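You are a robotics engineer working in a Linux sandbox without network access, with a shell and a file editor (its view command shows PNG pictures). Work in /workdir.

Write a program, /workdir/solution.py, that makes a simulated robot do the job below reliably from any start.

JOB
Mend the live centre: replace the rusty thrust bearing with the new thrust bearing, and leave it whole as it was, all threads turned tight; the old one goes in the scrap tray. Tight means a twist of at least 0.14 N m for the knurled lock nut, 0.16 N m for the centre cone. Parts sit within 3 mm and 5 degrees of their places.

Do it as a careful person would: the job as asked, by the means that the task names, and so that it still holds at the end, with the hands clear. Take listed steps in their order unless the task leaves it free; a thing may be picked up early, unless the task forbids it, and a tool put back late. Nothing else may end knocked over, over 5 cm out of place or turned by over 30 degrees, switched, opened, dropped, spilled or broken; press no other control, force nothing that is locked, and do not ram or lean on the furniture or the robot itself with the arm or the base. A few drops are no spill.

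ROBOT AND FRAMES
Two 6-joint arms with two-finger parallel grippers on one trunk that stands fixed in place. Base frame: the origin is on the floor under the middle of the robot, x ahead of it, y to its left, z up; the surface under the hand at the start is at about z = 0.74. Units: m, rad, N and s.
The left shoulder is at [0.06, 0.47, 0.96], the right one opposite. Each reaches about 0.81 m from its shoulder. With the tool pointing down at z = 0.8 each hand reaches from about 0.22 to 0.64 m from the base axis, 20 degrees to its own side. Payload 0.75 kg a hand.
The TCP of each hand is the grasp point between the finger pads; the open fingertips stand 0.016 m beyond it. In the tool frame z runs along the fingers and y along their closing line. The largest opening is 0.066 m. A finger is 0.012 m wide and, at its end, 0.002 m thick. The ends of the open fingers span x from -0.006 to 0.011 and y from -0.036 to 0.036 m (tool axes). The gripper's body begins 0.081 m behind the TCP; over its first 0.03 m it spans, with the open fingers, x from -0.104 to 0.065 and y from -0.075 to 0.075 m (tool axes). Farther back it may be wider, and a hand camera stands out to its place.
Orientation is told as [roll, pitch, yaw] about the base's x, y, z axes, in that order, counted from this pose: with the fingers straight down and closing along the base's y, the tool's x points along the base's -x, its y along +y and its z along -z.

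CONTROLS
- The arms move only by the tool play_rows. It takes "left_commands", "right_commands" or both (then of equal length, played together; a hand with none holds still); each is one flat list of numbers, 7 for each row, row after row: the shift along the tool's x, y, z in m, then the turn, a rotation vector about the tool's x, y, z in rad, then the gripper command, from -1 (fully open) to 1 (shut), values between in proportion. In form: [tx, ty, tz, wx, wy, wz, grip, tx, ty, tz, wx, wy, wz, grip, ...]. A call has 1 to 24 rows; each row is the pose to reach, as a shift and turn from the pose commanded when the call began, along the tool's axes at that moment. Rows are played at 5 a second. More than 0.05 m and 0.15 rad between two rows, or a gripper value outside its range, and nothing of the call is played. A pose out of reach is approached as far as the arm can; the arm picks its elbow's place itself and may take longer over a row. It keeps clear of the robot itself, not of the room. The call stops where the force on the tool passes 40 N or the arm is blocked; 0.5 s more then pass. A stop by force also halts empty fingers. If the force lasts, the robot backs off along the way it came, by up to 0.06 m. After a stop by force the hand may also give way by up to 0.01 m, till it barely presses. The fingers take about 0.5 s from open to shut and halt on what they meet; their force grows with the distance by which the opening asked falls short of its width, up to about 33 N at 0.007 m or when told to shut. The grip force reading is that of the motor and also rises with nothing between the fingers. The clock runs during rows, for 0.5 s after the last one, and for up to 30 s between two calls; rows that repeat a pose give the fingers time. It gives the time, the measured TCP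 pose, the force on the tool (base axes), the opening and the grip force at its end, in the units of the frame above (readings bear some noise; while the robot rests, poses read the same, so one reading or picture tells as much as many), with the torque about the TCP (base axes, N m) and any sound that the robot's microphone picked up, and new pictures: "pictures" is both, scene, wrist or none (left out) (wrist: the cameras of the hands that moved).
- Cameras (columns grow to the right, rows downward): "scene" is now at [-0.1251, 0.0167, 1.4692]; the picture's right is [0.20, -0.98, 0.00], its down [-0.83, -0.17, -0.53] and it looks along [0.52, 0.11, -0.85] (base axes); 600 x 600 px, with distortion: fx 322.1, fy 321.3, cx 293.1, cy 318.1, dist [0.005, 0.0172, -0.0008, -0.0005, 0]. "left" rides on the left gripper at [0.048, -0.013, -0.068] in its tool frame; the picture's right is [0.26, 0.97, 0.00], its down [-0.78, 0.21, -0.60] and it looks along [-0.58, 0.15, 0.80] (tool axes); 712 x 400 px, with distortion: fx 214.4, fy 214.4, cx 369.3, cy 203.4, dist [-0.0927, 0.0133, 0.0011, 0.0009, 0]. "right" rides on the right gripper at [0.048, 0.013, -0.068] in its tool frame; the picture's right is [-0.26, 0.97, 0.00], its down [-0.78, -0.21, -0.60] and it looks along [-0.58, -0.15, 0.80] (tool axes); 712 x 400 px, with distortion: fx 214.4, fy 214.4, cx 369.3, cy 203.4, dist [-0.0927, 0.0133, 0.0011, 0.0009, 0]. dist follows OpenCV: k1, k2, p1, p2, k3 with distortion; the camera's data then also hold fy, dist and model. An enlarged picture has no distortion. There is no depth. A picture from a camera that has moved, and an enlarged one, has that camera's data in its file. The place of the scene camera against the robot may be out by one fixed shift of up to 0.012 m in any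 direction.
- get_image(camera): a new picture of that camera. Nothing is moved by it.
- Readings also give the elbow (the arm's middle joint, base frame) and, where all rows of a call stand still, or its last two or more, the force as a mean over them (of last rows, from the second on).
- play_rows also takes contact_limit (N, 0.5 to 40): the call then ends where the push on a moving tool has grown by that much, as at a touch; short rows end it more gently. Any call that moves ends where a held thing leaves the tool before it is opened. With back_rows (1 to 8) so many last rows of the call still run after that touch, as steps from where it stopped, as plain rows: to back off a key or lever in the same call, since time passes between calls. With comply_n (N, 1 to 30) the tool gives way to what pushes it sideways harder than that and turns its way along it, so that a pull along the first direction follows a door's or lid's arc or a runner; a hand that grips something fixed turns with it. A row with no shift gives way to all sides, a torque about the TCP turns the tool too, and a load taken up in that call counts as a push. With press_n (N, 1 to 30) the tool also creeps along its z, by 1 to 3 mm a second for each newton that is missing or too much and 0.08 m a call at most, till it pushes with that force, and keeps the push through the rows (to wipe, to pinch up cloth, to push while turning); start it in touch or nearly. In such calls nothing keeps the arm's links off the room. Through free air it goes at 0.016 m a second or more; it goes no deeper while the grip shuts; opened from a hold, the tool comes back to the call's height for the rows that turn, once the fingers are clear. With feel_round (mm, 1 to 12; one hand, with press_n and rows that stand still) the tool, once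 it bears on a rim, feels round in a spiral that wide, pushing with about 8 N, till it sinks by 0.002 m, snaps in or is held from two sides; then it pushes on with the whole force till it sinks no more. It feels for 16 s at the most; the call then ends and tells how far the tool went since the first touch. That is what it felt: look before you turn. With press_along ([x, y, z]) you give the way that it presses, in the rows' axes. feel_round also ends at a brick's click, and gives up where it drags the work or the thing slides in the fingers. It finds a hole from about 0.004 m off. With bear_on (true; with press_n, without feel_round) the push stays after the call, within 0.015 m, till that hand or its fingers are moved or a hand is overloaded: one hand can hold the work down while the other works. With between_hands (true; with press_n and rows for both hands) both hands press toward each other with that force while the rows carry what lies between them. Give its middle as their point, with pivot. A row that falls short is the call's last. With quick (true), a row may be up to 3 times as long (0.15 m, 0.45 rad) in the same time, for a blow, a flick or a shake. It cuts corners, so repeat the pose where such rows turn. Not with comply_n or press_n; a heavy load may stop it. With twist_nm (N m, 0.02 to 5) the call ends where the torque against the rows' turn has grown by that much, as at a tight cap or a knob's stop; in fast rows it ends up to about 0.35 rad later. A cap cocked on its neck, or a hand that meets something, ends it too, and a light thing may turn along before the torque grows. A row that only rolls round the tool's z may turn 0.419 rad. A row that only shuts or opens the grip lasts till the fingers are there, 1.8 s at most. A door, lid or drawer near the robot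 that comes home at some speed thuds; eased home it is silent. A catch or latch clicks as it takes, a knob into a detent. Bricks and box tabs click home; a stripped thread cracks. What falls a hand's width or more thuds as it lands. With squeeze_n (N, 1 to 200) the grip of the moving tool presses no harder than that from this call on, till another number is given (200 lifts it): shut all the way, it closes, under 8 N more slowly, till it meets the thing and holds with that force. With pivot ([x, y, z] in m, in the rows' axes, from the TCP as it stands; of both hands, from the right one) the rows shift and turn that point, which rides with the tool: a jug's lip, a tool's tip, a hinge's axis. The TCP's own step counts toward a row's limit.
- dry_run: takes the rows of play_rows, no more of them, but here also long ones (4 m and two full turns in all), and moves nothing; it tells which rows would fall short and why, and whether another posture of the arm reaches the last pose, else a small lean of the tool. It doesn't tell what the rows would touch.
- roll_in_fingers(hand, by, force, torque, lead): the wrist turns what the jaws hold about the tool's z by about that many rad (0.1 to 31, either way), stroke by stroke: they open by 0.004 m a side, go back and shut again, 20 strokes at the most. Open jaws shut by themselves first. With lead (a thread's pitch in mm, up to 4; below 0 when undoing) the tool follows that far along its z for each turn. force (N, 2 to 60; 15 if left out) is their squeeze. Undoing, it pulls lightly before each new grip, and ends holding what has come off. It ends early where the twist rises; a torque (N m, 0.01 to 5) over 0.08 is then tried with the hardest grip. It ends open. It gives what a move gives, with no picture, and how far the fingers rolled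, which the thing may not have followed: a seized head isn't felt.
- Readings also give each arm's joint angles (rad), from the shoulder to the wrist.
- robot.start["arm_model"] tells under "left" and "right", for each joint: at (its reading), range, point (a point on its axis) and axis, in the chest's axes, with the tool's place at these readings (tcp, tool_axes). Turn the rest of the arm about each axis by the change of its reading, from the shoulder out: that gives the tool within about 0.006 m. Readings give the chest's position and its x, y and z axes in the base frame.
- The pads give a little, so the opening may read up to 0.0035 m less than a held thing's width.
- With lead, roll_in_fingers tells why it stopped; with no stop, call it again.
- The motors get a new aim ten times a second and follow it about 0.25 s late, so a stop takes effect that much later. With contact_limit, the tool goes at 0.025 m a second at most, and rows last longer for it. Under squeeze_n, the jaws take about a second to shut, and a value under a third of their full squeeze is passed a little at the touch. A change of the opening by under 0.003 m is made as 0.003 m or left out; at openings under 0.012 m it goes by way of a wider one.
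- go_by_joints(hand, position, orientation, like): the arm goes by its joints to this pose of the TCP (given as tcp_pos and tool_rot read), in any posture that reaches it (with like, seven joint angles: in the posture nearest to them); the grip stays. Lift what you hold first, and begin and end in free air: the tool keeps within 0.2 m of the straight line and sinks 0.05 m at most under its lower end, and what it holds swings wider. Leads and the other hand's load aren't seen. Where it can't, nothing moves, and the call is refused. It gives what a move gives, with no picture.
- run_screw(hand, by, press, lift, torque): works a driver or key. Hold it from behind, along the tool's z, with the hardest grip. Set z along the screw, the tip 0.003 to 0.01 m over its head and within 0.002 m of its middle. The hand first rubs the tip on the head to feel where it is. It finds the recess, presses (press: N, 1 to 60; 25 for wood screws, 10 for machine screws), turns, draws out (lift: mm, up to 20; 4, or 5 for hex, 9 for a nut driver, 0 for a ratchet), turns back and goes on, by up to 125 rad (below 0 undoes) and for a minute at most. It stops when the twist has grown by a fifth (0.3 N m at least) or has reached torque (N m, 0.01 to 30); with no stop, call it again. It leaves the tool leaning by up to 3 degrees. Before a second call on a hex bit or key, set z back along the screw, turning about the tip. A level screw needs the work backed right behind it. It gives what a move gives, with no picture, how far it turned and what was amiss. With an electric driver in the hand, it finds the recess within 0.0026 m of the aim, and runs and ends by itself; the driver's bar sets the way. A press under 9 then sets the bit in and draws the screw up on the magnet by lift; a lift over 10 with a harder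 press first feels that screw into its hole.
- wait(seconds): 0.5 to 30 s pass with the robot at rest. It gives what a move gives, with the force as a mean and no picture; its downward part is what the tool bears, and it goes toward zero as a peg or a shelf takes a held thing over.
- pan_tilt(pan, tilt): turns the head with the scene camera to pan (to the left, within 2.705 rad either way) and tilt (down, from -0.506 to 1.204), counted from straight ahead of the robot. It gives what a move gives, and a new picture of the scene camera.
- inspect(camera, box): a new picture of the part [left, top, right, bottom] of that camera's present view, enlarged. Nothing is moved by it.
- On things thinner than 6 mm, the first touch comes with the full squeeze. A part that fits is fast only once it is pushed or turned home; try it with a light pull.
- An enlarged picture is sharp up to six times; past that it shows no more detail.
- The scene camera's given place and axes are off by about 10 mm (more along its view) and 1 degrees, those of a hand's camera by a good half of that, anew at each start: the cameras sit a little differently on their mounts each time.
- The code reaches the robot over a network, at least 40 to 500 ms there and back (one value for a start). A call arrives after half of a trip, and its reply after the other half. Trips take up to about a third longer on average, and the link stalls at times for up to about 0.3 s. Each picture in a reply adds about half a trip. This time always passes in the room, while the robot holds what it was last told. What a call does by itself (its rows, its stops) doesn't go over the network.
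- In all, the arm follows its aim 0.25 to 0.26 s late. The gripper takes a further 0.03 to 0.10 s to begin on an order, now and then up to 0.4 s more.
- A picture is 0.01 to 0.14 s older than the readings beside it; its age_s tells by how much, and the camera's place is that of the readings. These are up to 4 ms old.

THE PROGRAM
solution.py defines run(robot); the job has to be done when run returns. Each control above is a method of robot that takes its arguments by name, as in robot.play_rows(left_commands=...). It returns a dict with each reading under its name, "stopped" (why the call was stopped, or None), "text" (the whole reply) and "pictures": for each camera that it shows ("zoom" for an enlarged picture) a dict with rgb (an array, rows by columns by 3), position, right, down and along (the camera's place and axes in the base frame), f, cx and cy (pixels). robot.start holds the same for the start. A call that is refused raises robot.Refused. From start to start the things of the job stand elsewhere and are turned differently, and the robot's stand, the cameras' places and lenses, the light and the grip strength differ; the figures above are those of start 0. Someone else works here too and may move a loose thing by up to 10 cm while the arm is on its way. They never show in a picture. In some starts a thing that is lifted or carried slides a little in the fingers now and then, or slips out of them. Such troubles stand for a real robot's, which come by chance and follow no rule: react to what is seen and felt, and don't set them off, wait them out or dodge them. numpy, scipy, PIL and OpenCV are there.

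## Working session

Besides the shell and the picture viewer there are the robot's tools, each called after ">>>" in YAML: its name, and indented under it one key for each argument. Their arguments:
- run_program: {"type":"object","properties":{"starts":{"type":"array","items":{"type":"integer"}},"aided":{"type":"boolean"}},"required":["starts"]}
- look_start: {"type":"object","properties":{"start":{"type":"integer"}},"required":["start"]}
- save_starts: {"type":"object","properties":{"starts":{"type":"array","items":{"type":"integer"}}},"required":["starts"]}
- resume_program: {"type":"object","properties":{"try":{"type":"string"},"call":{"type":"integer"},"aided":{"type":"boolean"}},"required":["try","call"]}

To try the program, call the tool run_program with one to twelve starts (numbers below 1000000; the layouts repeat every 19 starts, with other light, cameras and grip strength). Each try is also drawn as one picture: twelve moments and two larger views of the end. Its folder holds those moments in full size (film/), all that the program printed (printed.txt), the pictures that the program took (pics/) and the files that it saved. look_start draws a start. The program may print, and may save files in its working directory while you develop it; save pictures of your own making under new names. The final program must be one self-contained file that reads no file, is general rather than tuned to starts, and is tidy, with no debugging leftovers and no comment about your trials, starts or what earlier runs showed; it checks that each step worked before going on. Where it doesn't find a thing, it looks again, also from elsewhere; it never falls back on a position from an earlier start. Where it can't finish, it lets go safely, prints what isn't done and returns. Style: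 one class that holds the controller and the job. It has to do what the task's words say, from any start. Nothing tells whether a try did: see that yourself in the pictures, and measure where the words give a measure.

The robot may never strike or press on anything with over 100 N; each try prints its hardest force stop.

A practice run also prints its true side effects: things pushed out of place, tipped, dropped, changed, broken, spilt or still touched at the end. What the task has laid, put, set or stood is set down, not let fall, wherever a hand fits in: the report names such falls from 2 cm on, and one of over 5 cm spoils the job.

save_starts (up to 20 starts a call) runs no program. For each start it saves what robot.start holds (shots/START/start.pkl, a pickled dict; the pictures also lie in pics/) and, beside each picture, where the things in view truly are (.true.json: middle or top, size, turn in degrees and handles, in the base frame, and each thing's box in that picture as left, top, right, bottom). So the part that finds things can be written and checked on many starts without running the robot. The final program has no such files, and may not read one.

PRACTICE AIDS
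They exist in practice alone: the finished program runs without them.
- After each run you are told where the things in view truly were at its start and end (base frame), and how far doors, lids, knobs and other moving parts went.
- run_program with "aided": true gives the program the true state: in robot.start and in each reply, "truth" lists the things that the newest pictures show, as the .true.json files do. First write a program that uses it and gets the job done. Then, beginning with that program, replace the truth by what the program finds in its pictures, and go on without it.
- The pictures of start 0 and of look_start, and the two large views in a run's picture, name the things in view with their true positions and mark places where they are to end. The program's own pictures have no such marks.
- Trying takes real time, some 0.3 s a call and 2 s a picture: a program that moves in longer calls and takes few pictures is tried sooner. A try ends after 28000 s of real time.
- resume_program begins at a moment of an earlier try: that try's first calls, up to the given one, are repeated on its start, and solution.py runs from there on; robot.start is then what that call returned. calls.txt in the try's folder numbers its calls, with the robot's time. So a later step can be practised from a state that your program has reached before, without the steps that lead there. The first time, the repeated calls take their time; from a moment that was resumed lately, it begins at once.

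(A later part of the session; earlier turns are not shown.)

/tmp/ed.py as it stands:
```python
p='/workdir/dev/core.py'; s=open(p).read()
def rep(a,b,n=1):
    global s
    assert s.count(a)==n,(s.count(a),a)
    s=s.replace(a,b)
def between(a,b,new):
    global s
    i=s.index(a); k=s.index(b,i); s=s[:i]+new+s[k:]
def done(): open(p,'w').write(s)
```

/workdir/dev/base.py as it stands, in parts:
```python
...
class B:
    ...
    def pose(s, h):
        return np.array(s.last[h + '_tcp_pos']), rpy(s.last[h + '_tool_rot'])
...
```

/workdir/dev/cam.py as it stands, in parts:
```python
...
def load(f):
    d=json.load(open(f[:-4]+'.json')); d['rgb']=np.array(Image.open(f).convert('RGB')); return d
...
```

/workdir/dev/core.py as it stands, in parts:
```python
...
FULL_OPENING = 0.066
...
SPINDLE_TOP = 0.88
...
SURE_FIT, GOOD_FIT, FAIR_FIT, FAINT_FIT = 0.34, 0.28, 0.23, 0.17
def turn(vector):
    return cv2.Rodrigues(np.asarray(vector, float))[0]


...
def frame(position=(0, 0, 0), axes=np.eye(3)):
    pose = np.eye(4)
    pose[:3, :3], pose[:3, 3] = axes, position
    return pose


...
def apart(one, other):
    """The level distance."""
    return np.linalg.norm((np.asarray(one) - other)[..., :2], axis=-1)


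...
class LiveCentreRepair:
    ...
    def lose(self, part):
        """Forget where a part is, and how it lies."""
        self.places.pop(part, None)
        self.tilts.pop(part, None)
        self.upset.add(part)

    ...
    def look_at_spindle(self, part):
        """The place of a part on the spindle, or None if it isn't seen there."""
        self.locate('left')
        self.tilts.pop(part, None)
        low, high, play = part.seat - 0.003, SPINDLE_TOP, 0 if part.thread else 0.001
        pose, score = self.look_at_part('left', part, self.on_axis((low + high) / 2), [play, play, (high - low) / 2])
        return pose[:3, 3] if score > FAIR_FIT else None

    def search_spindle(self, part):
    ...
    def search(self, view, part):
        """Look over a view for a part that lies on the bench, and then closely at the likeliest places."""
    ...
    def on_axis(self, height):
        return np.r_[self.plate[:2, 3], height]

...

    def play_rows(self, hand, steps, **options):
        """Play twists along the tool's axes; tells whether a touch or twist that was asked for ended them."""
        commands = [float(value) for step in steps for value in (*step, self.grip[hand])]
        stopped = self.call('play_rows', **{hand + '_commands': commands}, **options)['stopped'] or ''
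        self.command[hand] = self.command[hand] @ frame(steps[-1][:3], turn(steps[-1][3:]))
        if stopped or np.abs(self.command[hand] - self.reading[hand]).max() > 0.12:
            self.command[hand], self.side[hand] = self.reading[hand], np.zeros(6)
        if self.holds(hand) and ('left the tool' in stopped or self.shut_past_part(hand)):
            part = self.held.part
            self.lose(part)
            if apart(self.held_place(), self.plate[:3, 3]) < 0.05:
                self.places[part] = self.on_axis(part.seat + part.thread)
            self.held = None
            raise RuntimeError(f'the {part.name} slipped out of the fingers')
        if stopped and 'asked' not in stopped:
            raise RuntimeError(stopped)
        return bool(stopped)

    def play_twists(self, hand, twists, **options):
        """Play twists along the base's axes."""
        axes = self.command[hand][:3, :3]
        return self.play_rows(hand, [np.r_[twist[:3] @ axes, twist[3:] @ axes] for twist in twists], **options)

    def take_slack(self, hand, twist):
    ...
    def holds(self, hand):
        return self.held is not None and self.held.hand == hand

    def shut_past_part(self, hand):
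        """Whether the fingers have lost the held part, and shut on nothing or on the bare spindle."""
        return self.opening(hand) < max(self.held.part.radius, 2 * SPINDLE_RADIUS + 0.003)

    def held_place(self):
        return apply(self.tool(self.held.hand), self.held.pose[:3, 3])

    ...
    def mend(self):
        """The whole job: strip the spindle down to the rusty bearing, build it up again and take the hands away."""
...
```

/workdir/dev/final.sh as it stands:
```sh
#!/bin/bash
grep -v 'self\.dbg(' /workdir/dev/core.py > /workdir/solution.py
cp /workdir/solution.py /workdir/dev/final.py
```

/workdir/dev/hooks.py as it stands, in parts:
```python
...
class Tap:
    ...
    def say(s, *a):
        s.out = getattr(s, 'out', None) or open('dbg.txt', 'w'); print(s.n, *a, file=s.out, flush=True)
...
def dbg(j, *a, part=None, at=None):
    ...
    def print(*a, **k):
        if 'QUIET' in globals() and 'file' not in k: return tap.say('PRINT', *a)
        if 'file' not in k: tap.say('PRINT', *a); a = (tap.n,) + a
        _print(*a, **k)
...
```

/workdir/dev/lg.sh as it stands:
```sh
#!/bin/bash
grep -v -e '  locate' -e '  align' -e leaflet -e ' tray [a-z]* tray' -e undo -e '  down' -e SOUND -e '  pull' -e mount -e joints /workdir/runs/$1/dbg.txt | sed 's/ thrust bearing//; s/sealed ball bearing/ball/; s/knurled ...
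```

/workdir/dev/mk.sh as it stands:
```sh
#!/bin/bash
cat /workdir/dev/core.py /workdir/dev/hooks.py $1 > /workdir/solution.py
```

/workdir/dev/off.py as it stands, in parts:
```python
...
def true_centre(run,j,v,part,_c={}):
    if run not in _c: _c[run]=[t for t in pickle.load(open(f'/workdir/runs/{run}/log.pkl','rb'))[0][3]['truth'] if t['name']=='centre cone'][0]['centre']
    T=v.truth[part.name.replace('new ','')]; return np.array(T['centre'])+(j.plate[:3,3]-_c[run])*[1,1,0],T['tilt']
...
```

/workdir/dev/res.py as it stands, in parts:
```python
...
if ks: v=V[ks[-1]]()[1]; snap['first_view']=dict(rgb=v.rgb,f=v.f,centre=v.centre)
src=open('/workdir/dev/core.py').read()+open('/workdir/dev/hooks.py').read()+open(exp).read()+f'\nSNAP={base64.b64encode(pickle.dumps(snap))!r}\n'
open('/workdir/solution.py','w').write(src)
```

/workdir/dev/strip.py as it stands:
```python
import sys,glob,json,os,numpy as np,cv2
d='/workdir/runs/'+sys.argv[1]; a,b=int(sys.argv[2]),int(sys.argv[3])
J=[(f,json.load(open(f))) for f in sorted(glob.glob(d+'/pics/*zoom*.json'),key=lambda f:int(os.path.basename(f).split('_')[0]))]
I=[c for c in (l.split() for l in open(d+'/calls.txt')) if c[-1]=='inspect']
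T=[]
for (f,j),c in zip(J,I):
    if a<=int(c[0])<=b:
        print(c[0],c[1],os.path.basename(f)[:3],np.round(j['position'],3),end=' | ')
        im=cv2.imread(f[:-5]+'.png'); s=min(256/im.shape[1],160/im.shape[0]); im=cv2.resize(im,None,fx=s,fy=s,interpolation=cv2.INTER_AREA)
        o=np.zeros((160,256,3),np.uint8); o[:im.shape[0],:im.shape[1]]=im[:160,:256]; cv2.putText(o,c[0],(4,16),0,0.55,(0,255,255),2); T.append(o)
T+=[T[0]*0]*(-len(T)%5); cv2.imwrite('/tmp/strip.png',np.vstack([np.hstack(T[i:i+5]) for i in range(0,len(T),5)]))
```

```bash
cd /workdir; cat dev/x5.py; cat dev/sum5.sh
```

```text
def go(j, tap):
    seed = int(abs(j.state['left_tcp_pos'][0]) * 1e5) + SEED
    rng = np.random.default_rng(seed)
    j.prepare()
    def drop(part):
        spots = j.tray_spots(PARTS_TRAY, part) if part not in (RUSTY, NEW) else [np.array([j.plate[0, 3] - 0.04, -0.02, TABLE])]
        spot = spots[rng.integers(len(spots))]; share = min(rng.uniform(0.3, 1.3), 1)
        a = j.on_axis(0.895); b = np.r_[spot[:2], 0.895]; p = a + share * (b - a)
        goal = j.carry_pose(p, j.yaw_at('left', p, rng.uniform(-1, 1)))
        j.travel('left', nudge(goal, np.r_[0, 0, 0, rng.normal(0, 0.25, 2), 0]))
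        j.held = None; j.lose(part); j.grip['left'] = 1 - 2 * (2 * part.radius + 0.004) / FULL_OPENING
        step = np.r_[(b - a) / np.linalg.norm(b - a) * (0.01 if share < 1 else 0) + UP * (0 if share < 1 else 0.015), 0, 0, 0]
        try: j.play_twists('left', [step * k for k in (1, 2, 3)])
        except RuntimeError: pass
        j.call('wait', seconds=2); j.park('left'); j.call('get_image', camera='scene')
        t = tap.truth.get(part.name.replace('new ', ''), {})
        tap.say('DROP', part.name, t.get('centre'), t.get('tilt'))
        return t['centre'][2] > 0.7
    def regain(part):
        j.take('left', part); j.put_down(j.plan_resting())
    for part in (CONE, NUT, BALL, SPACER, RUSTY):
        try:
            j.persist(j.lift_off, part)
            if drop(part):
                j.recover(part); j.persist(regain, part)
                t = tap.truth[part.name]; tap.say('BACK', part.name, t['centre'], t['tilt'])
        except RuntimeError as e:
            tap.say('LOST', part.name, e); j.let_go(); j.misses = []
SEED = 3
QUIET = 1
for d in /workdir/runs/$1_start*; do r=$(basename $d); echo == $r; /workdir/dev/lg.sh $r | grep -E "DROP|BACK|LOST|PRINT|STOPPED|Error" | cut -c1-110 | awk '{k=$0; sub(/^[0-9]+ /,"",k); if(k!=p) print; p=k}' | sed 's/PRINT Trouble: //; s/BACK \([a-z]*\) \[.*\]/BACK/' | tr '\n' '|' | cut -c1-1100; echo; done
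```

```bash
cd /workdir; python3 - <<'E'
import glob,re,pickle,numpy as np,collections
SEAT={'brass spacer':.8385,'centre cone':.813,'knurled lock nut':.8635,'new thrust bearing':.8235,'rusty thrust bearing':.8235,'sealed ball bearing':.8525}
R=collections.defaultdict(list)
for d in sorted(glob.glob('runs/03[12346]_start*')+glob.glob('runs/02[56]_start*')):
    try: L=pickle.load(open(d+'/log.pkl','rb')); ax=[r['job']['plate'] for n,_,_,r in L if 'job' in r and r['job']['plate'] is not None][-1][:2,3]
    except Exception: continue
    for l in open(d+'/dbg.txt'):
        m=re.match(r'(\d+) see left (.*?) \[(.*?)\] score (\S+) warm (\S+)(.*)',l)
        if not m: continue
        p=np.array(m[3].split(),float)
        if p[2]<0.8 or np.abs(p[:2]-ax).max()>0.004: continue
        e=re.search(r'err \[(.*)\]',m[6]); t=re.search(r'TRUE z (\S+)',m[6])
        there=bool(bool(e) and np.abs(np.array(e[1].split(),float)[:2]).max()<5 and float(t[1])>0.8)
        R[m[2],there].append((float(m[4]),round((p[2]-SEAT[m[2]])*1e3,1),float(m[5])))
for k in sorted(R):
    a=np.array(R[k])
    if k[1]: print(k,len(a),'score min',np.sort(a[:,0])[:4],'dz min',np.sort(a[:,1])[:4],'dz max',a[:,1].max())
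    else:
        b=a[a[:,1]>-3.5]; print(k,len(a),'left after the height test:',len(b),b[np.argsort(-b[:,0])][:5].tolist(),'| dz of those over .23:',np.sort(a[a[:,0]>.225,1])[-4:])
E
```

```text
('brass spacer', False) 18 left after the height test: 18 [[0.22, 4.4, 0.33], [0.22, 9.3, 0.24], [0.21, 9.1, 0.24], [0.21, 5.8, 0.36], [0.21, 6.4, 0.33]] | dz of those over .23: []
('brass spacer', True) 46 score min [0.21 0.22 0.22 0.3 ] dz min [-3.4 -1.6 -0.8 -0.6] dz max 4.0
('centre cone', False) 30 left after the height test: 2 [[0.23, -2.9, -0.02], [0.21, -2.8, -0.02]] | dz of those over .23: [-5.4 -5.1 -4.7 -2.9]
('centre cone', True) 81 score min [0.27 0.27 0.28 0.29] dz min [-1.6 -1.  -0.8 -0.6] dz max 5.1
('knurled lock nut', False) 31 left after the height test: 15 [[0.2, -1.3, -0.05], [0.2, -1.5, -0.06], [0.2, -0.9, -0.07], [0.19, -1.1, -0.09], [0.19, -1.0, -0.07]] | dz of those over .23: [-5.9 -5.1 -5.1 -5. ]
('knurled lock nut', True) 88 score min [0.2  0.22 0.22 0.24] dz min [0.4 0.5 0.6 0.7] dz max 3.0
('new thrust bearing', True) 40 score min [0.29 0.3  0.32 0.33] dz min [-1.5 -1.5 -1.3 -1.3] dz max 2.4
('rusty thrust bearing', False) 15 left after the height test: 4 [[0.32, -3.1, -0.0], [0.31, -2.8, -0.0], [0.28, -3.0, -0.0], [0.26, -2.0, -0.01]] | dz of those over .23: [-3.1 -3.  -2.8 -2. ]
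('sealed ball bearing', True) 40 score min [0.29 0.38 0.38 0.39] dz min [-0.4 -0.2 -0.1  0. ] dz max 2.7
```

```bash
cd /workdir; cp dev/core.py dev/core_040.py; cat > /tmp/e4.py <<'E'
exec(open('/tmp/ed.py').read())
rep('''        low, high, play = part.seat - 0.003, SPINDLE_TOP, 0 if part.thread else 0.001
''','''        low, high, play = part.seat - 0.0025, SPINDLE_TOP, 0 if part.thread else 0.001
''')
rep('''        return pose[:3, 3] if score > FAIR_FIT else None
''','''        return pose[:3, 3] if score > FAIR_FIT and pose[2, 3] > low else None
''')
between('''    def play_rows(self, hand, steps, **options):''','''    def play_twists(''','''    def play_rows(self, hand, steps, **options):
        """Play twists along the tool's axes; tells whether a touch or twist that was asked for ended them.

        A part that is lost on a way to or from the spindle may have fallen onto it, and is looked for there first.
        """
        commands = [float(value) for step in steps for value in (*step, self.grip[hand])]
        origin = self.reading[hand][:3, 3]
        stopped = self.call('play_rows', **{hand + '_commands': commands}, **options)['stopped'] or ''
        self.command[hand] = self.command[hand] @ frame(steps[-1][:3], turn(steps[-1][3:]))
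        if stopped or np.abs(self.command[hand] - self.reading[hand]).max() > 0.12:
            self.command[hand], self.side[hand] = self.reading[hand], np.zeros(6)
        if self.holds(hand) and ('left the tool' in stopped or self.shut_past_part(hand)):
            part = self.held.part
            self.lose(part)
            if apart([origin, self.held_place()], self.plate[:3, 3]).min() < 0.05:
                self.places[part] = self.on_axis(part.seat + part.thread)
            self.held = None
            raise RuntimeError(f'the {part.name} slipped out of the fingers')
        if stopped and 'asked' not in stopped:
            raise RuntimeError(stopped)
        return bool(stopped)

''')
done()
E
python3 /tmp/e4.py; cat > dev/x10.py <<'E'

QUIET = 1
def go(j, tap):
    real_put, real_call, done = j.put_down, j.call, set()
    def put_down(way):
        part = j.held.part
        if part.name in done or apart(j.held_place(), j.plate[:3, 3]) > 0.02: return real_put(way)
        done.add(part.name)
        def call(control, **kw):
            del j.call
            rows = np.reshape(kw['left_commands'], (-1, 7)); rows[:7, 6] = 1 - 2 * (2 * part.radius + 0.01) / FULL_OPENING
            r = real_call(control, left_commands=rows.ravel().tolist())
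            return r
        j.call = call
        way = [[0, 0, 0]] * 4 + [[0, 0, .03], [0, 0, .06], [0, .03, .07], [0, .06, .07], [0, .09, .07]] + [[0, .12, .07]] * 6
        tap.say('DROP', part.name)
        j.play_twists('left', [np.r_[w, 0, 0, 0] for w in way])
    j.put_down = put_down
    j.mend()
_pack = pack
def pack(j): return {k: v for k, v in _pack(j).items() if k not in ('put_down', 'call')}
E
dev/mk.sh dev/x10.py
```

```text
(no output)
```

>>> run_program:
  starts: [132,1,4,7,10,13]
  aided: true

```text
start 132: the program ran to its end; ended at 1314 s after 929 calls; force stops 0; side effects: none; picture: runs/041_start132/film.png
truly, at the start (base frame, m): thrust bearing middle [0.46, 0.153, 0.747], turned 50.0 degrees; centre cone middle [0.33, 0.18, 0.865], turned -90.0 degrees; scrap tray top [0.387, 0.047, 0.744], turned -91.0 degrees; green parts tray middle [0.33, 0.405, 0.746], turned -90.0 degrees
truly, at the end (base frame, m): thrust bearing middle [0.33, 0.18, 0.831], turned 135.0 degrees; centre cone middle [0.33, 0.18, 0.865], turned -147.0 degrees; rusty thrust bearing middle [0.38, 0.07, 0.751], turned -84.0 degrees; scrap tray top [0.39, 0.046, 0.744], turned -90.0 degrees; green parts tray middle [0.326, 0.404, 0.746], turned -93.0 degrees

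start 1: the program ran to its end; ended at 1551 s after 947 calls; force stops 0; side effects: none; picture: runs/041_start1/film.png
truly, at the start (base frame, m): thrust bearing middle [0.507, 0.067, 0.747], turned 124.0 degrees; centre cone middle [0.43, 0.18, 0.865], turned -90.0 degrees; scrap tray top [0.357, 0.044, 0.744], turned 9.0 degrees; scrap tray middle [0.357, 0.044, 0.755], turned 9.0 degrees
truly, at the end (base frame, m): thrust bearing middle [0.43, 0.18, 0.831], turned 130.0 degrees; brass spacer middle [0.43, 0.18, 0.845], turned -85.0 degrees; sealed ball bearing middle [0.43, 0.18, 0.858], turned 11.0 degrees; knurled lock nut middle [0.562, 0.289, 0.754], turned -177.0 degrees; centre cone middle [0.477, 0.46, 0.796], turned -30.0 degrees; rusty thrust bearing middle [0.357, 0.047, 0.751], turned -124.0 degrees; scrap tray top [0.357, 0.044, 0.744], turned 9.0 degrees; green parts tray middle [0.431, 0.405, 0.746], turned -90.0 degrees

start 4: the program ran to its end; ended at 1112 s after 739 calls; force stops 0; side effects: none; picture: runs/041_start4/film.png
truly, at the start (base frame, m): thrust bearing middle [0.393, -0.002, 0.747], turned 77.0 degrees; centre cone middle [0.48, 0.18, 0.865], turned -90.0 degrees; scrap tray top [0.505, 0.004, 0.744], turned 2.0 degrees; green parts tray middle [0.48, 0.405, 0.746], turned -90.0 degrees; scrap tray middle [0.505, 0.004, 0.755], turned 2.0 degrees
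truly, at the end (base frame, m): thrust bearing middle [0.48, 0.18, 0.831], turned 50.0 degrees; centre cone middle [0.48, 0.18, 0.865], turned -107.0 degrees; rusty thrust bearing middle [0.499, 0.013, 0.751], turned -145.0 degrees; scrap tray top [0.505, 0.004, 0.744], turned 2.0 degrees; green parts tray middle [0.481, 0.405, 0.746], turned -90.0 degrees

start 7: the program ran to its end; ended at 1222 s after 787 calls; force stops 0; side effects: none; picture: runs/041_start7/film.png
truly, at the start (base frame, m): thrust bearing middle [0.324, -0.084, 0.747], turned 8.0 degrees; centre cone middle [0.38, 0.13, 0.865], turned -90.0 degrees; scrap tray top [0.46, -0.14, 0.744], turned -90.0 degrees; scrap tray middle [0.46, -0.14, 0.755], turned -90.0 degrees; green parts tray middle [0.38, 0.355, 0.746], turned -90.0 degrees
truly, at the end (base frame, m): thrust bearing middle [0.38, 0.13, 0.831], turned 28.0 degrees; centre cone middle [0.38, 0.13, 0.865], turned -74.0 degrees; rusty thrust bearing middle [0.462, -0.136, 0.751], turned 143.0 degrees; scrap tray top [0.46, -0.14, 0.744], turned -90.0 degrees; green parts tray middle [0.38, 0.355, 0.746], turned -90.0 degrees

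start 10: the program ran to its end; ended at 1332 s after 1030 calls; force stops 0; side effects: none; picture: runs/041_start10/film.png
truly, at the start (base frame, m): thrust bearing middle [0.597, -0.028, 0.747], turned -42.0 degrees; centre cone middle [0.48, 0.08, 0.865], turned -90.0 degrees; scrap tray top [0.448, -0.077, 0.744], turned -58.0 degrees; scrap tray middle [0.448, -0.077, 0.755], turned -58.0 degrees
truly, at the end (base frame, m): thrust bearing middle [0.597, -0.028, 0.747], turned -42.0 degrees; brass spacer middle [0.48, 0.08, 0.845], turned -88.0 degrees; sealed ball bearing middle [0.48, 0.08, 0.858], turned -88.0 degrees; knurled lock nut middle [0.48, 0.08, 0.88], turned -62.0 degrees; centre cone middle [0.519, 0.361, 0.796], turned 149.0 degrees; rusty thrust bearing middle [0.48, 0.08, 0.831], turned -88.0 degrees; scrap tray top [0.448, -0.077, 0.744], turned -58.0 degrees; green parts tray middle [0.481, 0.305, 0.746], turned -90.0 degrees

start 13: the program ran to its end; ended at 1791 s after 1021 calls; force stops 0; side effects: none; picture: runs/041_start13/film.png
truly, at the start (base frame, m): thrust bearing middle [0.337, 0.014, 0.747], turned 38.0 degrees; centre cone middle [0.33, 0.13, 0.865], turned -90.0 degrees; scrap tray top [0.41, -0.14, 0.744], turned -90.0 degrees; scrap tray middle [0.41, -0.14, 0.755], turned -90.0 degrees; leaflet middle [0.598, 0.162, 0.873], turned -94.0 degrees; green parts tray middle [0.33, 0.355, 0.746], turned -90.0 degrees
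truly, at the end (base frame, m): thrust bearing middle [0.33, 0.13, 0.831], turned 47.0 degrees; brass spacer middle [0.33, 0.13, 0.845], turned -113.0 degrees; sealed ball bearing middle [0.33, 0.13, 0.858], turned -94.0 degrees; knurled lock nut middle [0.49, 0.076, 0.753], turned -34.0 degrees; centre cone middle [0.371, 0.412, 0.796], turned -27.0 degrees; rusty thrust bearing middle [0.413, -0.136, 0.751], turned 51.0 degrees; scrap tray top [0.409, -0.14, 0.744], turned -89.0 degrees; green parts tray middle [0.33, 0.355, 0.746], turned -90.0 degrees; scrap tray middle [0.409, -0.14, 0.755], turned -89.0 degrees
```

```bash
cd /workdir; dev/final.sh; bash dev/sum5.sh 041
```

```text
== 041_start1
75 DROP cone|76 the cone slipped out of the fingers.|171 DROP nut|172 the nut slipped out of the fingers.|216 DROP ball|217 the ball slipped out of the fingers.|274 DROP spacer|275 the spacer slipped out of the fingers.|337 DROP rusty|338 the rusty slipped out of the fingers.|496 the nut is not where it was.|630 there is no way to reach the nut.|755 the nut is not where it was.|851 the nut was not found.|945 PRINT Stopped: the step failed again and again. Not done: fit nut, fit cone|

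== 041_start10
107 DROP cone|108 the cone slipped out of the fingers.|247 DROP nut|250 the nut slipped out of the fingers.|375 the ball was not found.|415 the fingers missed the spacer on the spindle.|528 the spacer was not found.|1028 PRINT Stopped: the step failed again and again. Not done: take_off spacer, scrap rusty, fit new thrust be|

== 041_start13
77 DROP cone|78 the cone slipped out of the fingers.|171 DROP nut|172 the nut slipped out of the fingers.|216 DROP ball|217 the ball slipped out of the fingers.|281 DROP spacer|282 the spacer slipped out of the fingers.|332 DROP rusty|333 the rusty slipped out of the fingers.|416 the rusty is not where it was.|623 there is no way to reach the nut.|675 the nut is not where it was.|831 the nut was not found.|1019 PRINT Stopped: the step failed again and again. Not done: fit nut, fit cone|

== 041_start132
77 DROP cone|78 the cone slipped out of the fingers.|187 DROP nut|188 the nut slipped out of the fingers.|231 play_rows STOPPED stopped in row 5 (left hand): the held thing left the tool; the commanded pose is now th|231 the ball slipped out of the fingers.|266 DROP ball|267 the ball slipped out of the fingers.|336 DROP spacer|337 the spacer slipped out of the fingers.|404 DROP rusty|405 the rusty slipped out of the fingers.|455 the new is not where it was.|734 play_rows STOPPED stopped in row 8 (left hand): the held thing left the tool; the commanded pose is now th|734 the cone slipped out of the fingers.|780 the cone is not where it was.|

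== 041_start4
81 DROP cone|82 the cone slipped out of the fingers.|179 DROP nut|180 the nut slipped out of the fingers.|234 DROP ball|235 the ball slipped out of the fingers.|289 DROP spacer|290 the spacer slipped out of the fingers.|346 DROP rusty|347 the rusty slipped out of the fingers.|

== 041_start7
77 DROP cone|78 the cone slipped out of the fingers.|170 DROP nut|171 the nut slipped out of the fingers.|225 play_rows STOPPED stopped in row 6 (left hand): the held thing left the tool; the commanded pose is now th|225 the ball slipped out of the fingers.|251 DROP ball|252 the ball slipped out of the fingers.|304 DROP spacer|305 the spacer slipped out of the fingers.|358 play_rows STOPPED stopped in row 5 (left hand): the held thing left the tool; the commanded pose is now th|358 the rusty slipped out of the fingers.|386 DROP rusty|387 the rusty slipped out of the fingers.|
```

```bash
cd /workdir; dev/lg.sh 041_start10 | awk '$1>=245 && $1<=420' | grep -v -e 'score 0.[01]' | cut -c1-130 | head -70
```

```text
247 hold nut [ 0.5 -0.1 17.5] 0.36 [ 0.5 -0.1 17.5] 0.37 tip 0.0 TRUE z 0.8895 tilt 1 err [0.2 0.9 0.9]
247 DROP nut
248 STEP take_off ball 0 t 362 real 227
249 hold nut [-1.8 2.1 8.8] 0.04 [-3.3 2.1 5. ] 0.04 tip -5.7 TRUE z 0.8725 tilt 0 err [-1.6 -0.2 89.7]
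249 put left nut [0.4401 0.2484 0.744 ] yaw 5.50 lean 0.0 gap 0.011 cost 0.70 
250 PRINT Trouble: the nut slipped out of the fingers.
250 STEP take_off ball 1 t 364 real 229
255 see left ball [0.484 0.0804 0.8524] score 0.33 warm -0.11 tilt 0 TRUE z 0.8525 tilt 0 err [-0.3 0. -0.1]
259 see left ball [0.4835 0.0806 0.8524] score 0.24 warm -0.05 tilt 0 TRUE z 0.8525 tilt 0 err [-0.7 0.3 -0.1]
263 see left ball [0.4839 0.0809 0.8544] score 0.28 warm -0.08 tilt 0 TRUE z 0.8525 tilt 0 err [-0.4 0.5 1.9]
269 see scene new [ 0.6031 -0.0265 0.74 ] score 0.41 warm -0.01 tilt 0 TRUE z 0.7395 tilt 0 err [1.8 1.1 0.5]
270 see scene cone [0.52 0.3623 0.744 ] score 0.45 warm -0.08 tilt 0 TRUE z 0.7440 tilt 0 err [-3.3 0.9 0. ]
273 see scene ball [0.6205 0.0948 0.74 ] score 0.21 warm -0.07 tilt 0 TRUE z 0.8525 tilt 0 err [ 136.2 14.4 -112.5]
274 see scene ball [0.6207 0.0949 0.74 ] score 0.21 warm -0.07 tilt 0 TRUE z 0.8525 tilt 0 err [ 136.4 14.5 -112.5]
367 see left ball [0.4845 0.0805 0.8503] score 0.26 warm -0.07 tilt 0 TRUE z 0.8525 tilt 0 err [ 0.3 0.1 -2.2]
371 see left ball [0.4843 0.0814 0.8493] score 0.26 warm -0.02 tilt 0 TRUE z 0.8525 tilt 0 err [ 0. 1. -3.2]
375 see left ball [0.4838 0.0808 0.8538] score 0.29 warm -0.07 tilt 0 TRUE z 0.8525 tilt 0 err [-0.5 0.4 1.3]
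375 PRINT Trouble: the ball was not found.
375 STEP take_off ball 2 t 474 real 321
380 see scene new [ 0.6031 -0.0265 0.74 ] score 0.41 warm -0.01 tilt 0 TRUE z 0.7395 tilt 0 err [1.8 1.1 0.5]
381 see scene cone [0.52 0.3623 0.744 ] score 0.44 warm -0.08 tilt 0 TRUE z 0.7440 tilt 0 err [-3.3 0.9 0. ]
384 see scene ball [0.6093 0.0957 0.7418] score 0.31 warm -0.08 tilt 89 TRUE z 0.8525 tilt 0 err [ 125. 15.3 -100.1]
385 see scene ball [0.6089 0.0956 0.7422] score 0.31 warm -0.07 tilt 89 TRUE z 0.8525 tilt 0 err [124.6 15.2 -99.7]
389 STEP take_off spacer 0 t 481 real 344
403 grasp spacer 0.0283 TRUE z 0.8380 tilt 0
406 grasp spacer 0.0286 TRUE z 0.8380 tilt 0
414 grasp spacer 0.03 TRUE z 0.8380 tilt 0
415 PRINT Trouble: the fingers missed the spacer on the spindle.
415 STEP take_off spacer 1 t 522 real 364
```

```bash
cd /workdir; python3 dev/strip.py 041_start10 245 275 | cut -c1-600; for r in 041_start1 041_start13; do echo == $r; grep leaflet runs/$r/dbg.txt | tail -1; dev/lg.sh $r | grep -E "nut" | awk '$1>=170' | grep -E "STEP|pick|PRINT|score 0.[3-9]" | cut -c1-150 | head -30; done
```

```text
247 359.4 283 [0.514 0.046 0.975] | 249 361.7 285 [0.512 0.046 1.039] | 254 368.3 291 [0.434 0.107 0.981] | 255 368.4 292 [0.434 0.107 0.981] | 258 371.3 295 [0.455 0.042 0.992] | 259 371.5 296 [0.455 0.042 0.992] | 262 375.1 299 [0.496 0.133 0.98 ] | 263 375.2 300 [0.496 0.133 0.98 ] | 267 383.0 304 [-0.118  0.018  1.477] | 268 383.2 305 [-0.118  0.018  1.477] | 269 383.8 306 [-0.118  0.018  1.477] | 270 383.9 307 [-0.118  0.018  1.477] | 271 384.1 308 [-0.118  0.018  1.477] | 272 384.5 309 [-0.118  0.018  1.477] | 273 384.8 310 [-0.118  0.018  1.477] | 274 385.0 311 [-0.118  0.018  1.477] | 
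== 041_start1
855 leaflet [0.581  0.1945] 0.03 0.56 
172 PRINT Trouble: the nut slipped out of the fingers.
172 STEP take_off nut 1 t 277 real 167
228 see scene nut [0.5554 0.2974 0.74 ] score 0.31 warm -0.08 tilt 180 TRUE z 0.7465 tilt 90 err [-8.3 2.3 -6.5]
351 see scene nut [0.5552 0.2973 0.74 ] score 0.30 warm -0.08 tilt 180 TRUE z 0.7465 tilt 90 err [-8.4 2.2 -6.5]
356 see scene nut [0.4785 0.3539 0.744 ] score 0.44 warm 0.64 tilt 180 TRUE z 0.7465 tilt 90 err [-85.1 58.8 -2.5]
490 STEP fit nut 0 t 709 real 472
490 pick left nut [0.5552 0.2973 0.74 ] [0. 3.1416 0. ] yaw 0.13 lean 0.7 gap 0.007 cost 6.60 margin 0.018 
496 PRINT Trouble: the nut is not where it was.
496 STEP fit nut 1 t 720 real 479
506 see scene nut [0.5555 0.2974 0.74 ] score 0.31 warm -0.08 tilt 180 TRUE z 0.7465 tilt 90 err [-8.1 2.3 -6.5]
510 see scene nut [0.3595 0.0556 0.744 ] score 0.36 warm 0.67 tilt 180 
516 see left nut [0.3898 0.2474 0.7554] score 0.31 warm -0.19 tilt 85 
517 see left nut [ 0.2232 -0.1183 0.737 ] score 0.34 warm 0.16 tilt 98 
518 see left nut [ 0.2234 -0.1213 0.7385] score 0.36 warm 0.15 tilt 98 
521 pick right nut [ 0.2234 -0.1213 0.74 ] [0.0284 1.7039 0. ] yaw 3.14 lean 0.7 gap 0.018 cost 1.13 margin 0.018 
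545 pick right nut [ 0.2318 -0.1069 0.74 ] [ 1.5532 -0.2347 0. ] yaw 4.97 lean -0.6 gap 0.004 cost 3.07 margin 0.018 
552 see right nut [ 0.2171 -0.1161 0.7299] score 0.33 warm 0.00 tilt 97 
552 pick left nut [ 0.2171 -0.1161 0.74 ] [-1.6875 -0.0001 0. ] yaw 4.19 lean 0.8 gap 0.002 cost 3.69 margin 0.018 
562 see left nut [ 0.2267 -0.1135 0.7301] score 0.30 warm -0.31 tilt 98 
562 pick right nut [ 0.2267 -0.1135 0.74 ] [0.0284 1.7039 0. ] yaw 3.14 lean 0.7 gap 0.018 cost 1.13 margin 0.018 
573 PRINT Trouble: the nut is not where it was.
573 STEP fit nut 2 t 854 real 566
588 see scene nut [0.3592 0.0557 0.744 ] score 0.35 warm 0.69 tilt 180 
593 see left nut [0.3927 0.2471 0.752 ] score 0.32 warm -0.19 tilt 85 
594 see left nut [ 0.2243 -0.1198 0.741 ] score 0.32 warm 0.15 tilt 98 
595 see left nut [ 0.2243 -0.1095 0.7409] score 0.31 warm 0.16 tilt 97 
598 see left nut [ 0.2238 -0.0382 0.7348] score 0.31 warm -0.31 tilt 98 
607 see left nut [0.5644 0.2942 0.7398] score 0.35 warm -0.02 tilt 91 TRUE z 0.7465 tilt 90 err [ 0.7 -0.9 -0.1]
618 see left nut [0.4647 0.1305 0.7489] score 0.31 warm -0.15 tilt 109 
625 see left nut [0.5644 0.2951 0.7395] score 0.41 warm -0.03 tilt 89 TRUE z 0.7465 tilt 90 err [ 0.8 0. -0.4]
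== 041_start13
929 leaflet [0.4989 0.1823] -0.05 0.58 
172 PRINT Trouble: the nut slipped out of the fingers.
172 STEP take_off nut 1 t 304 real 179
198 see scene nut [0.4878 0.0896 0.7464] score 0.36 warm -0.11 tilt 16 TRUE z 0.7455 tilt 59 err [-6.6 5.7 3.4]
199 see scene nut [0.4892 0.0898 0.7447] score 0.36 warm -0.12 tilt 17 TRUE z 0.7455 tilt 59 err [-5.3 5.9 1.8]
232 see scene nut [0.4966 0.0882 0.7399] score 0.34 warm -0.12 tilt 57 TRUE z 0.7455 tilt 59 err [2.2 4.2 0.5]
233 see scene nut [0.4892 0.0898 0.7447] score 0.35 warm -0.12 tilt 17 TRUE z 0.7455 tilt 59 err [-5.3 5.9 1.8]
303 see scene nut [ 0.4898 -0.0797 0.74 ] score 0.35 warm 1.01 tilt 180 TRUE z 0.7455 tilt 58 err [ -4.6 -163.6 -5.5]
307 see scene nut [0.2845 0.3026 0.744 ] score 0.48 warm -0.27 tilt 180 
345 see scene nut [ 0.4903 -0.0797 0.74 ] score 0.34 warm 1.04 tilt 180 TRUE z 0.7455 tilt 58 err [ -4.1 -163.6 -5.5]
349 see scene nut [0.2845 0.3026 0.744 ] score 0.48 warm -0.27 tilt 180 
433 see scene nut [0.2844 0.3026 0.744 ] score 0.48 warm -0.26 tilt 180 
617 STEP fit nut 0 t 1004 real 641
617 pick left nut [0.4892 0.0898 0.74 ] [0.3004 0.031 0. ] yaw 3.14 lean -0.2 gap 0.002 cost 2.13 margin 0.018 
623 see left nut [0.4944 0.0892 0.7405] score 0.32 warm -0.01 tilt 180 TRUE z 0.7455 tilt 58 err [-0. 5.3 -5. ]
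623 PRINT Trouble: there is no way to reach the nut.
623 STEP fit nut 1 t 1015 real 650
635 see scene nut [0.4954 0.0899 0.74 ] score 0.36 warm -0.12 tilt 0 TRUE z 0.7455 tilt 58 err [ 1. 5.9 -5.5]
637 see scene nut [0.4949 0.0882 0.7418] score 0.37 warm -0.12 tilt 57 TRUE z 0.7455 tilt 58 err [0.5 4.3 2.4]
638 PRINT Trouble: there is no way to reach the nut.
638 STEP fit nut 2 t 1028 real 679
648 see scene nut [0.4963 0.0882 0.7406] score 0.37 warm -0.12 tilt 58 TRUE z 0.7455 tilt 58 err [1.9 4.2 1.3]
650 see scene nut [0.4965 0.0884 0.7404] score 0.43 warm -0.12 tilt 50 TRUE z 0.7455 tilt 58 err [2.1 4.5 0.2]
657 see left nut [0.2984 0.1951 0.7498] score 0.31 warm -0.11 tilt 105 
665 see left nut [0.3664 0.1981 0.7552] score 0.34 warm -0.13 tilt 93 
670 pick left nut [0.3664 0.1981 0.751 ] [1.6206 0.027 0. ] yaw 4.84 lean 0.2 gap 0.005 cost 4.15 margin 0.018 
675 PRINT Trouble: the nut is not where it was.
675 STEP fit nut 3 t 1098 real 754
687 see scene nut [0.4963 0.0882 0.7406] score 0.36 warm -0.11 tilt 58 TRUE z 0.7455 tilt 58 err [1.9 4.2 1.3]
689 see scene nut [0.4949 0.0882 0.7418] score 0.36 warm -0.12 tilt 57 TRUE z 0.7455 tilt 58 err [0.5 4.3 2.4]
699 see left nut [0.3936 0.2728 0.7379] score 0.32 warm -0.11 tilt 96 
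```

View /tmp/strip.png

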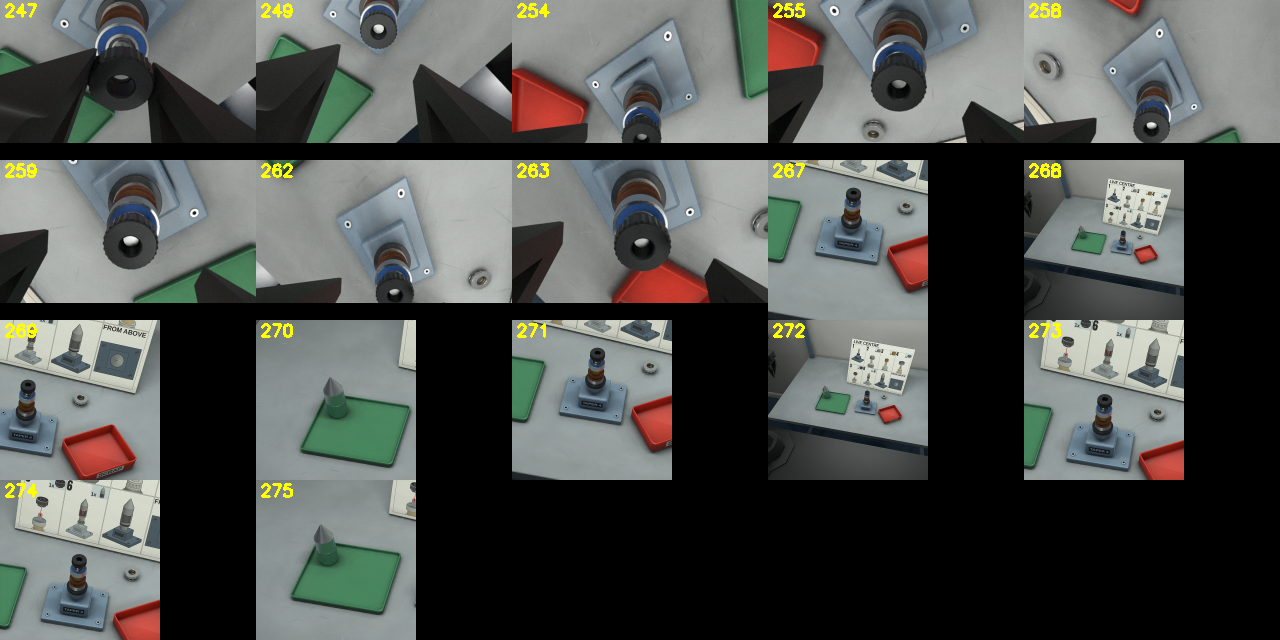

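```bash
cd /workdir; cat dev/res.py; sed -n 1,30p dev/off.py | cut -c1-170; cat > /tmp/t1.py <<'E'
import runpy,pickle,numpy as np
g={}; exec(open('/workdir/dev/core.py').read()+open('/workdir/dev/hooks.py').read(),g); globals().update(g)
for run,n in (('041_start1',629),('041_start13',652)):
    L=pickle.load(open(f'/workdir/runs/{run}/log.pkl','rb'))
    seen=[l for l in open(f'/workdir/runs/{run}/dbg.txt') if n-6<=int(l.split()[0])<=n+2 and ('see' in l or 'PRINT' in l)]; print(''.join(x[:140]+'\n' for x in seen).replace('\n\n','\n'))
    for k,name,kw,d in L:
        if 'job' in d and 'knurled lock nut' in d['job']['places'] and k<=n+2: last=(k,d)
    print(last[0],last[1]['job']['places']['knurled lock nut'],last[1]['job']['tilts'].get('knurled lock nut'),[t for k,_,_,d in L if k<=n for t in d.get('truth') or [] if 'leaflet' in t['name']][-1])
E
python3 /tmp/t1.py
```

```text
#!/usr/bin/env python3
# res.py try call exp.py : build solution.py that resumes with the job state at that call
import sys,pickle,base64
run,call,exp=sys.argv[1],int(sys.argv[2]),sys.argv[3]
L=pickle.load(open(f'/workdir/runs/{run}/log.pkl','rb'))
nxt=[e for e in L if e[0]==call+1] or [L[-1]]; cur=[e for e in L if e[0]==call][0]
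snap=dict(nxt[0][3]['job']); snap['grip']=cur[3]['job']['grip']
snap['full_state']={k:v for k,v in [e for e in L if e[0]<=call and 'left_tcp_pos' in e[3]][-1][3].items() if k not in('job','cams')}
snap['n0']=call; snap['truth0']={t['name']:t for e in L if e[0]<=call for t in (e[3].get('truth') or []) if 'centre' in t}
if 'model' not in snap:
    snap['model']=L[0][3]['arm_model']; snap['lenses']={k:dict(v,size=(600,600) if k=='scene' else (712,400)) for k,v in L[0][3]['cams'].items()}
sys.path.insert(0,'/workdir/dev'); import off
V=off.views(run); ks=[k for k in sorted(V) if k<=min(call,50) and V[k]()[1].camera=='scene' and V[k]()[1].f<700]
if ks: v=V[ks[-1]]()[1]; snap['first_view']=dict(rgb=v.rgb,f=v.f,centre=v.centre)
src=open('/workdir/dev/core.py').read()+open('/workdir/dev/hooks.py').read()+open(exp).read()+f'\nSNAP={base64.b64encode(pickle.dumps(snap))!r}\n'
open('/workdir/solution.py','w').write(src)
import sys,pickle,importlib.util,numpy as np,cv2
sys.path.insert(0,'/workdir/dev')
import cam
from core import *
import core
np.set_printoptions(precision=4,suppress=True,linewidth=170)
PARTS = {p.name: p for p in (NEW, RUSTY, SPACER, BALL, NUT, CONE)}; TRAYS = {t.name: t for t in (PARTS_TRAY, SCRAP_TRAY)}
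LiveCentreRepair.dbg=lambda j,*a,**k: print(*a)
def unpack_job(d):
    j = LiveCentreRepair.__new__(LiveCentreRepair); j.__dict__.update(d)
    j.places = {PARTS[k]: v for k, v in d.get('places', {}).items()}; j.trays = {TRAYS[k]: v for k, v in d.get('trays', {}).items()}
    j.held = d.get('held') and SimpleNamespace(**dict(d['held'], part=PARTS[d['held']['part']]))
    j.upset = {PARTS[k] for k in d.get('upset', [])}; j.tilts = {PARTS[k]: v for k, v in d.get('tilts', {}).items()}; j.misses = [SimpleNamespace(**w) for w in d.get('mis
    return j
def views(run):
    L=cam.runlog('/workdir/runs/'+run); out={}; truth={}
    for k,(n,name,kw,d,p,last) in enumerate(L):
        for t in d.get('truth') or []:
            if 'centre' in t: truth[t['name']]=t
        if name!='inspect' or not p: continue
        def make(k=k,d=d,p=p,last=last,kw=kw,truth=dict(truth)):
            j=unpack_job(L[min(k+1,len(L)-1)][3]['job']); j.state=last; j.model=L[0][3].get('arm_model') or j.model
            j.reading={h:j.read_pose(h) for h in ('left','right')}
            pic=cam.load(p['zoom']); pic.update(d['cams']['zoom']); c=kw['camera']
            v=SimpleNamespace(fields={},mask=1,camera=c,rgb=pic['rgb'],f=pic['f'],centre=np.array([pic['cx'],pic['cy']]),file=p['zoom'],truth=truth)
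            if c=='scene': v.reading=camera_pose(pic); v.pose=nudge(v.reading,j.scene_error)
            else:
                v.reading=j.reading[c]=camera_pose(pic)@inverse(j.nominal_mount[c]); v.jacobian=j.jacobian(c); v.pose=j.tool(c)@j.mount(c)
            return j,v
        out[n]=make
625 see left knurled lock nut [0.5644 0.2951 0.7395] score 0.41 warm -0.03 tilt 89 TRUE z 0.7465 tilt 90 err [ 0.8  0.  -0.4]
626 see left knurled lock nut [0.3979 0.1293 0.7495] score 0.26 warm -0.17 tilt 84 
627 see left knurled lock nut [0.1759 0.0958 0.7355] score 0.38 warm -0.10 tilt 90 
628 see left knurled lock nut [0.2236 0.085  0.7414] score 0.34 warm -0.02 tilt 90 
629 see left knurled lock nut [0.4682 0.1303 0.751 ] score 0.23 warm -0.14 tilt 180 
630 see left knurled lock nut [0.3024 0.0827 0.7405] score 0.25 warm 1.01 tilt 90 
630 PRINT Trouble: there is no way to reach the knurled lock nut.

573 [ 0.2267 -0.1135  0.74  ] [0.0284 1.7039 0.    ] {'name': 'leaflet', 'centre': [0.682, 0.191, 0.873], 'size': [0.42, 0.193, 0.265], 'yaw': -88.0, 'tilt': 0, 'foot_top_z': [0.74, 1.005]}
646 see scene knurled lock nut [0.3273 0.4412 0.744 ] score 0.20 warm -0.20 tilt 180 
647 see scene knurled lock nut [0.3255 0.4401 0.744 ] score 0.20 warm -0.20 tilt 180 
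648 see scene knurled lock nut [0.4963 0.0882 0.7406] score 0.37 warm -0.12 tilt 58 TRUE z 0.7455 tilt 58 err [1.9 4.2 1.3]
649 see scene knurled lock nut [0.3624 0.4036 0.7441] score 0.12 warm -0.27 tilt 131 
650 see scene knurled lock nut [0.4965 0.0884 0.7404] score 0.43 warm -0.12 tilt 50 TRUE z 0.7455 tilt 58 err [2.1 4.5 0.2]

623 [0.4892 0.0898 0.74  ] [0.3004 0.031  0.    ] {'name': 'leaflet', 'centre': [0.598, 0.162, 0.873], 'size': [0.42, 0.193, 0.265], 'yaw': -94.0, 'tilt': 0, 'foot_top_z': [0.74, 1.005]}
```

```bash
cd /workdir && cat dev/final.sh && bash dev/final.sh; wc -l solution.py dev/core.py && md5sum solution.py && ls
```

```text
#!/bin/bash
grep -v 'self\.dbg(' /workdir/dev/core.py > /workdir/solution.py
cp /workdir/solution.py /workdir/dev/final.py
  1575 solution.py
  1595 dev/core.py
  3170 total
f067f11ea52b8888bef46f7dc012dbb1  solution.py
dev
pics
runs
shots
solution.py
start0
```

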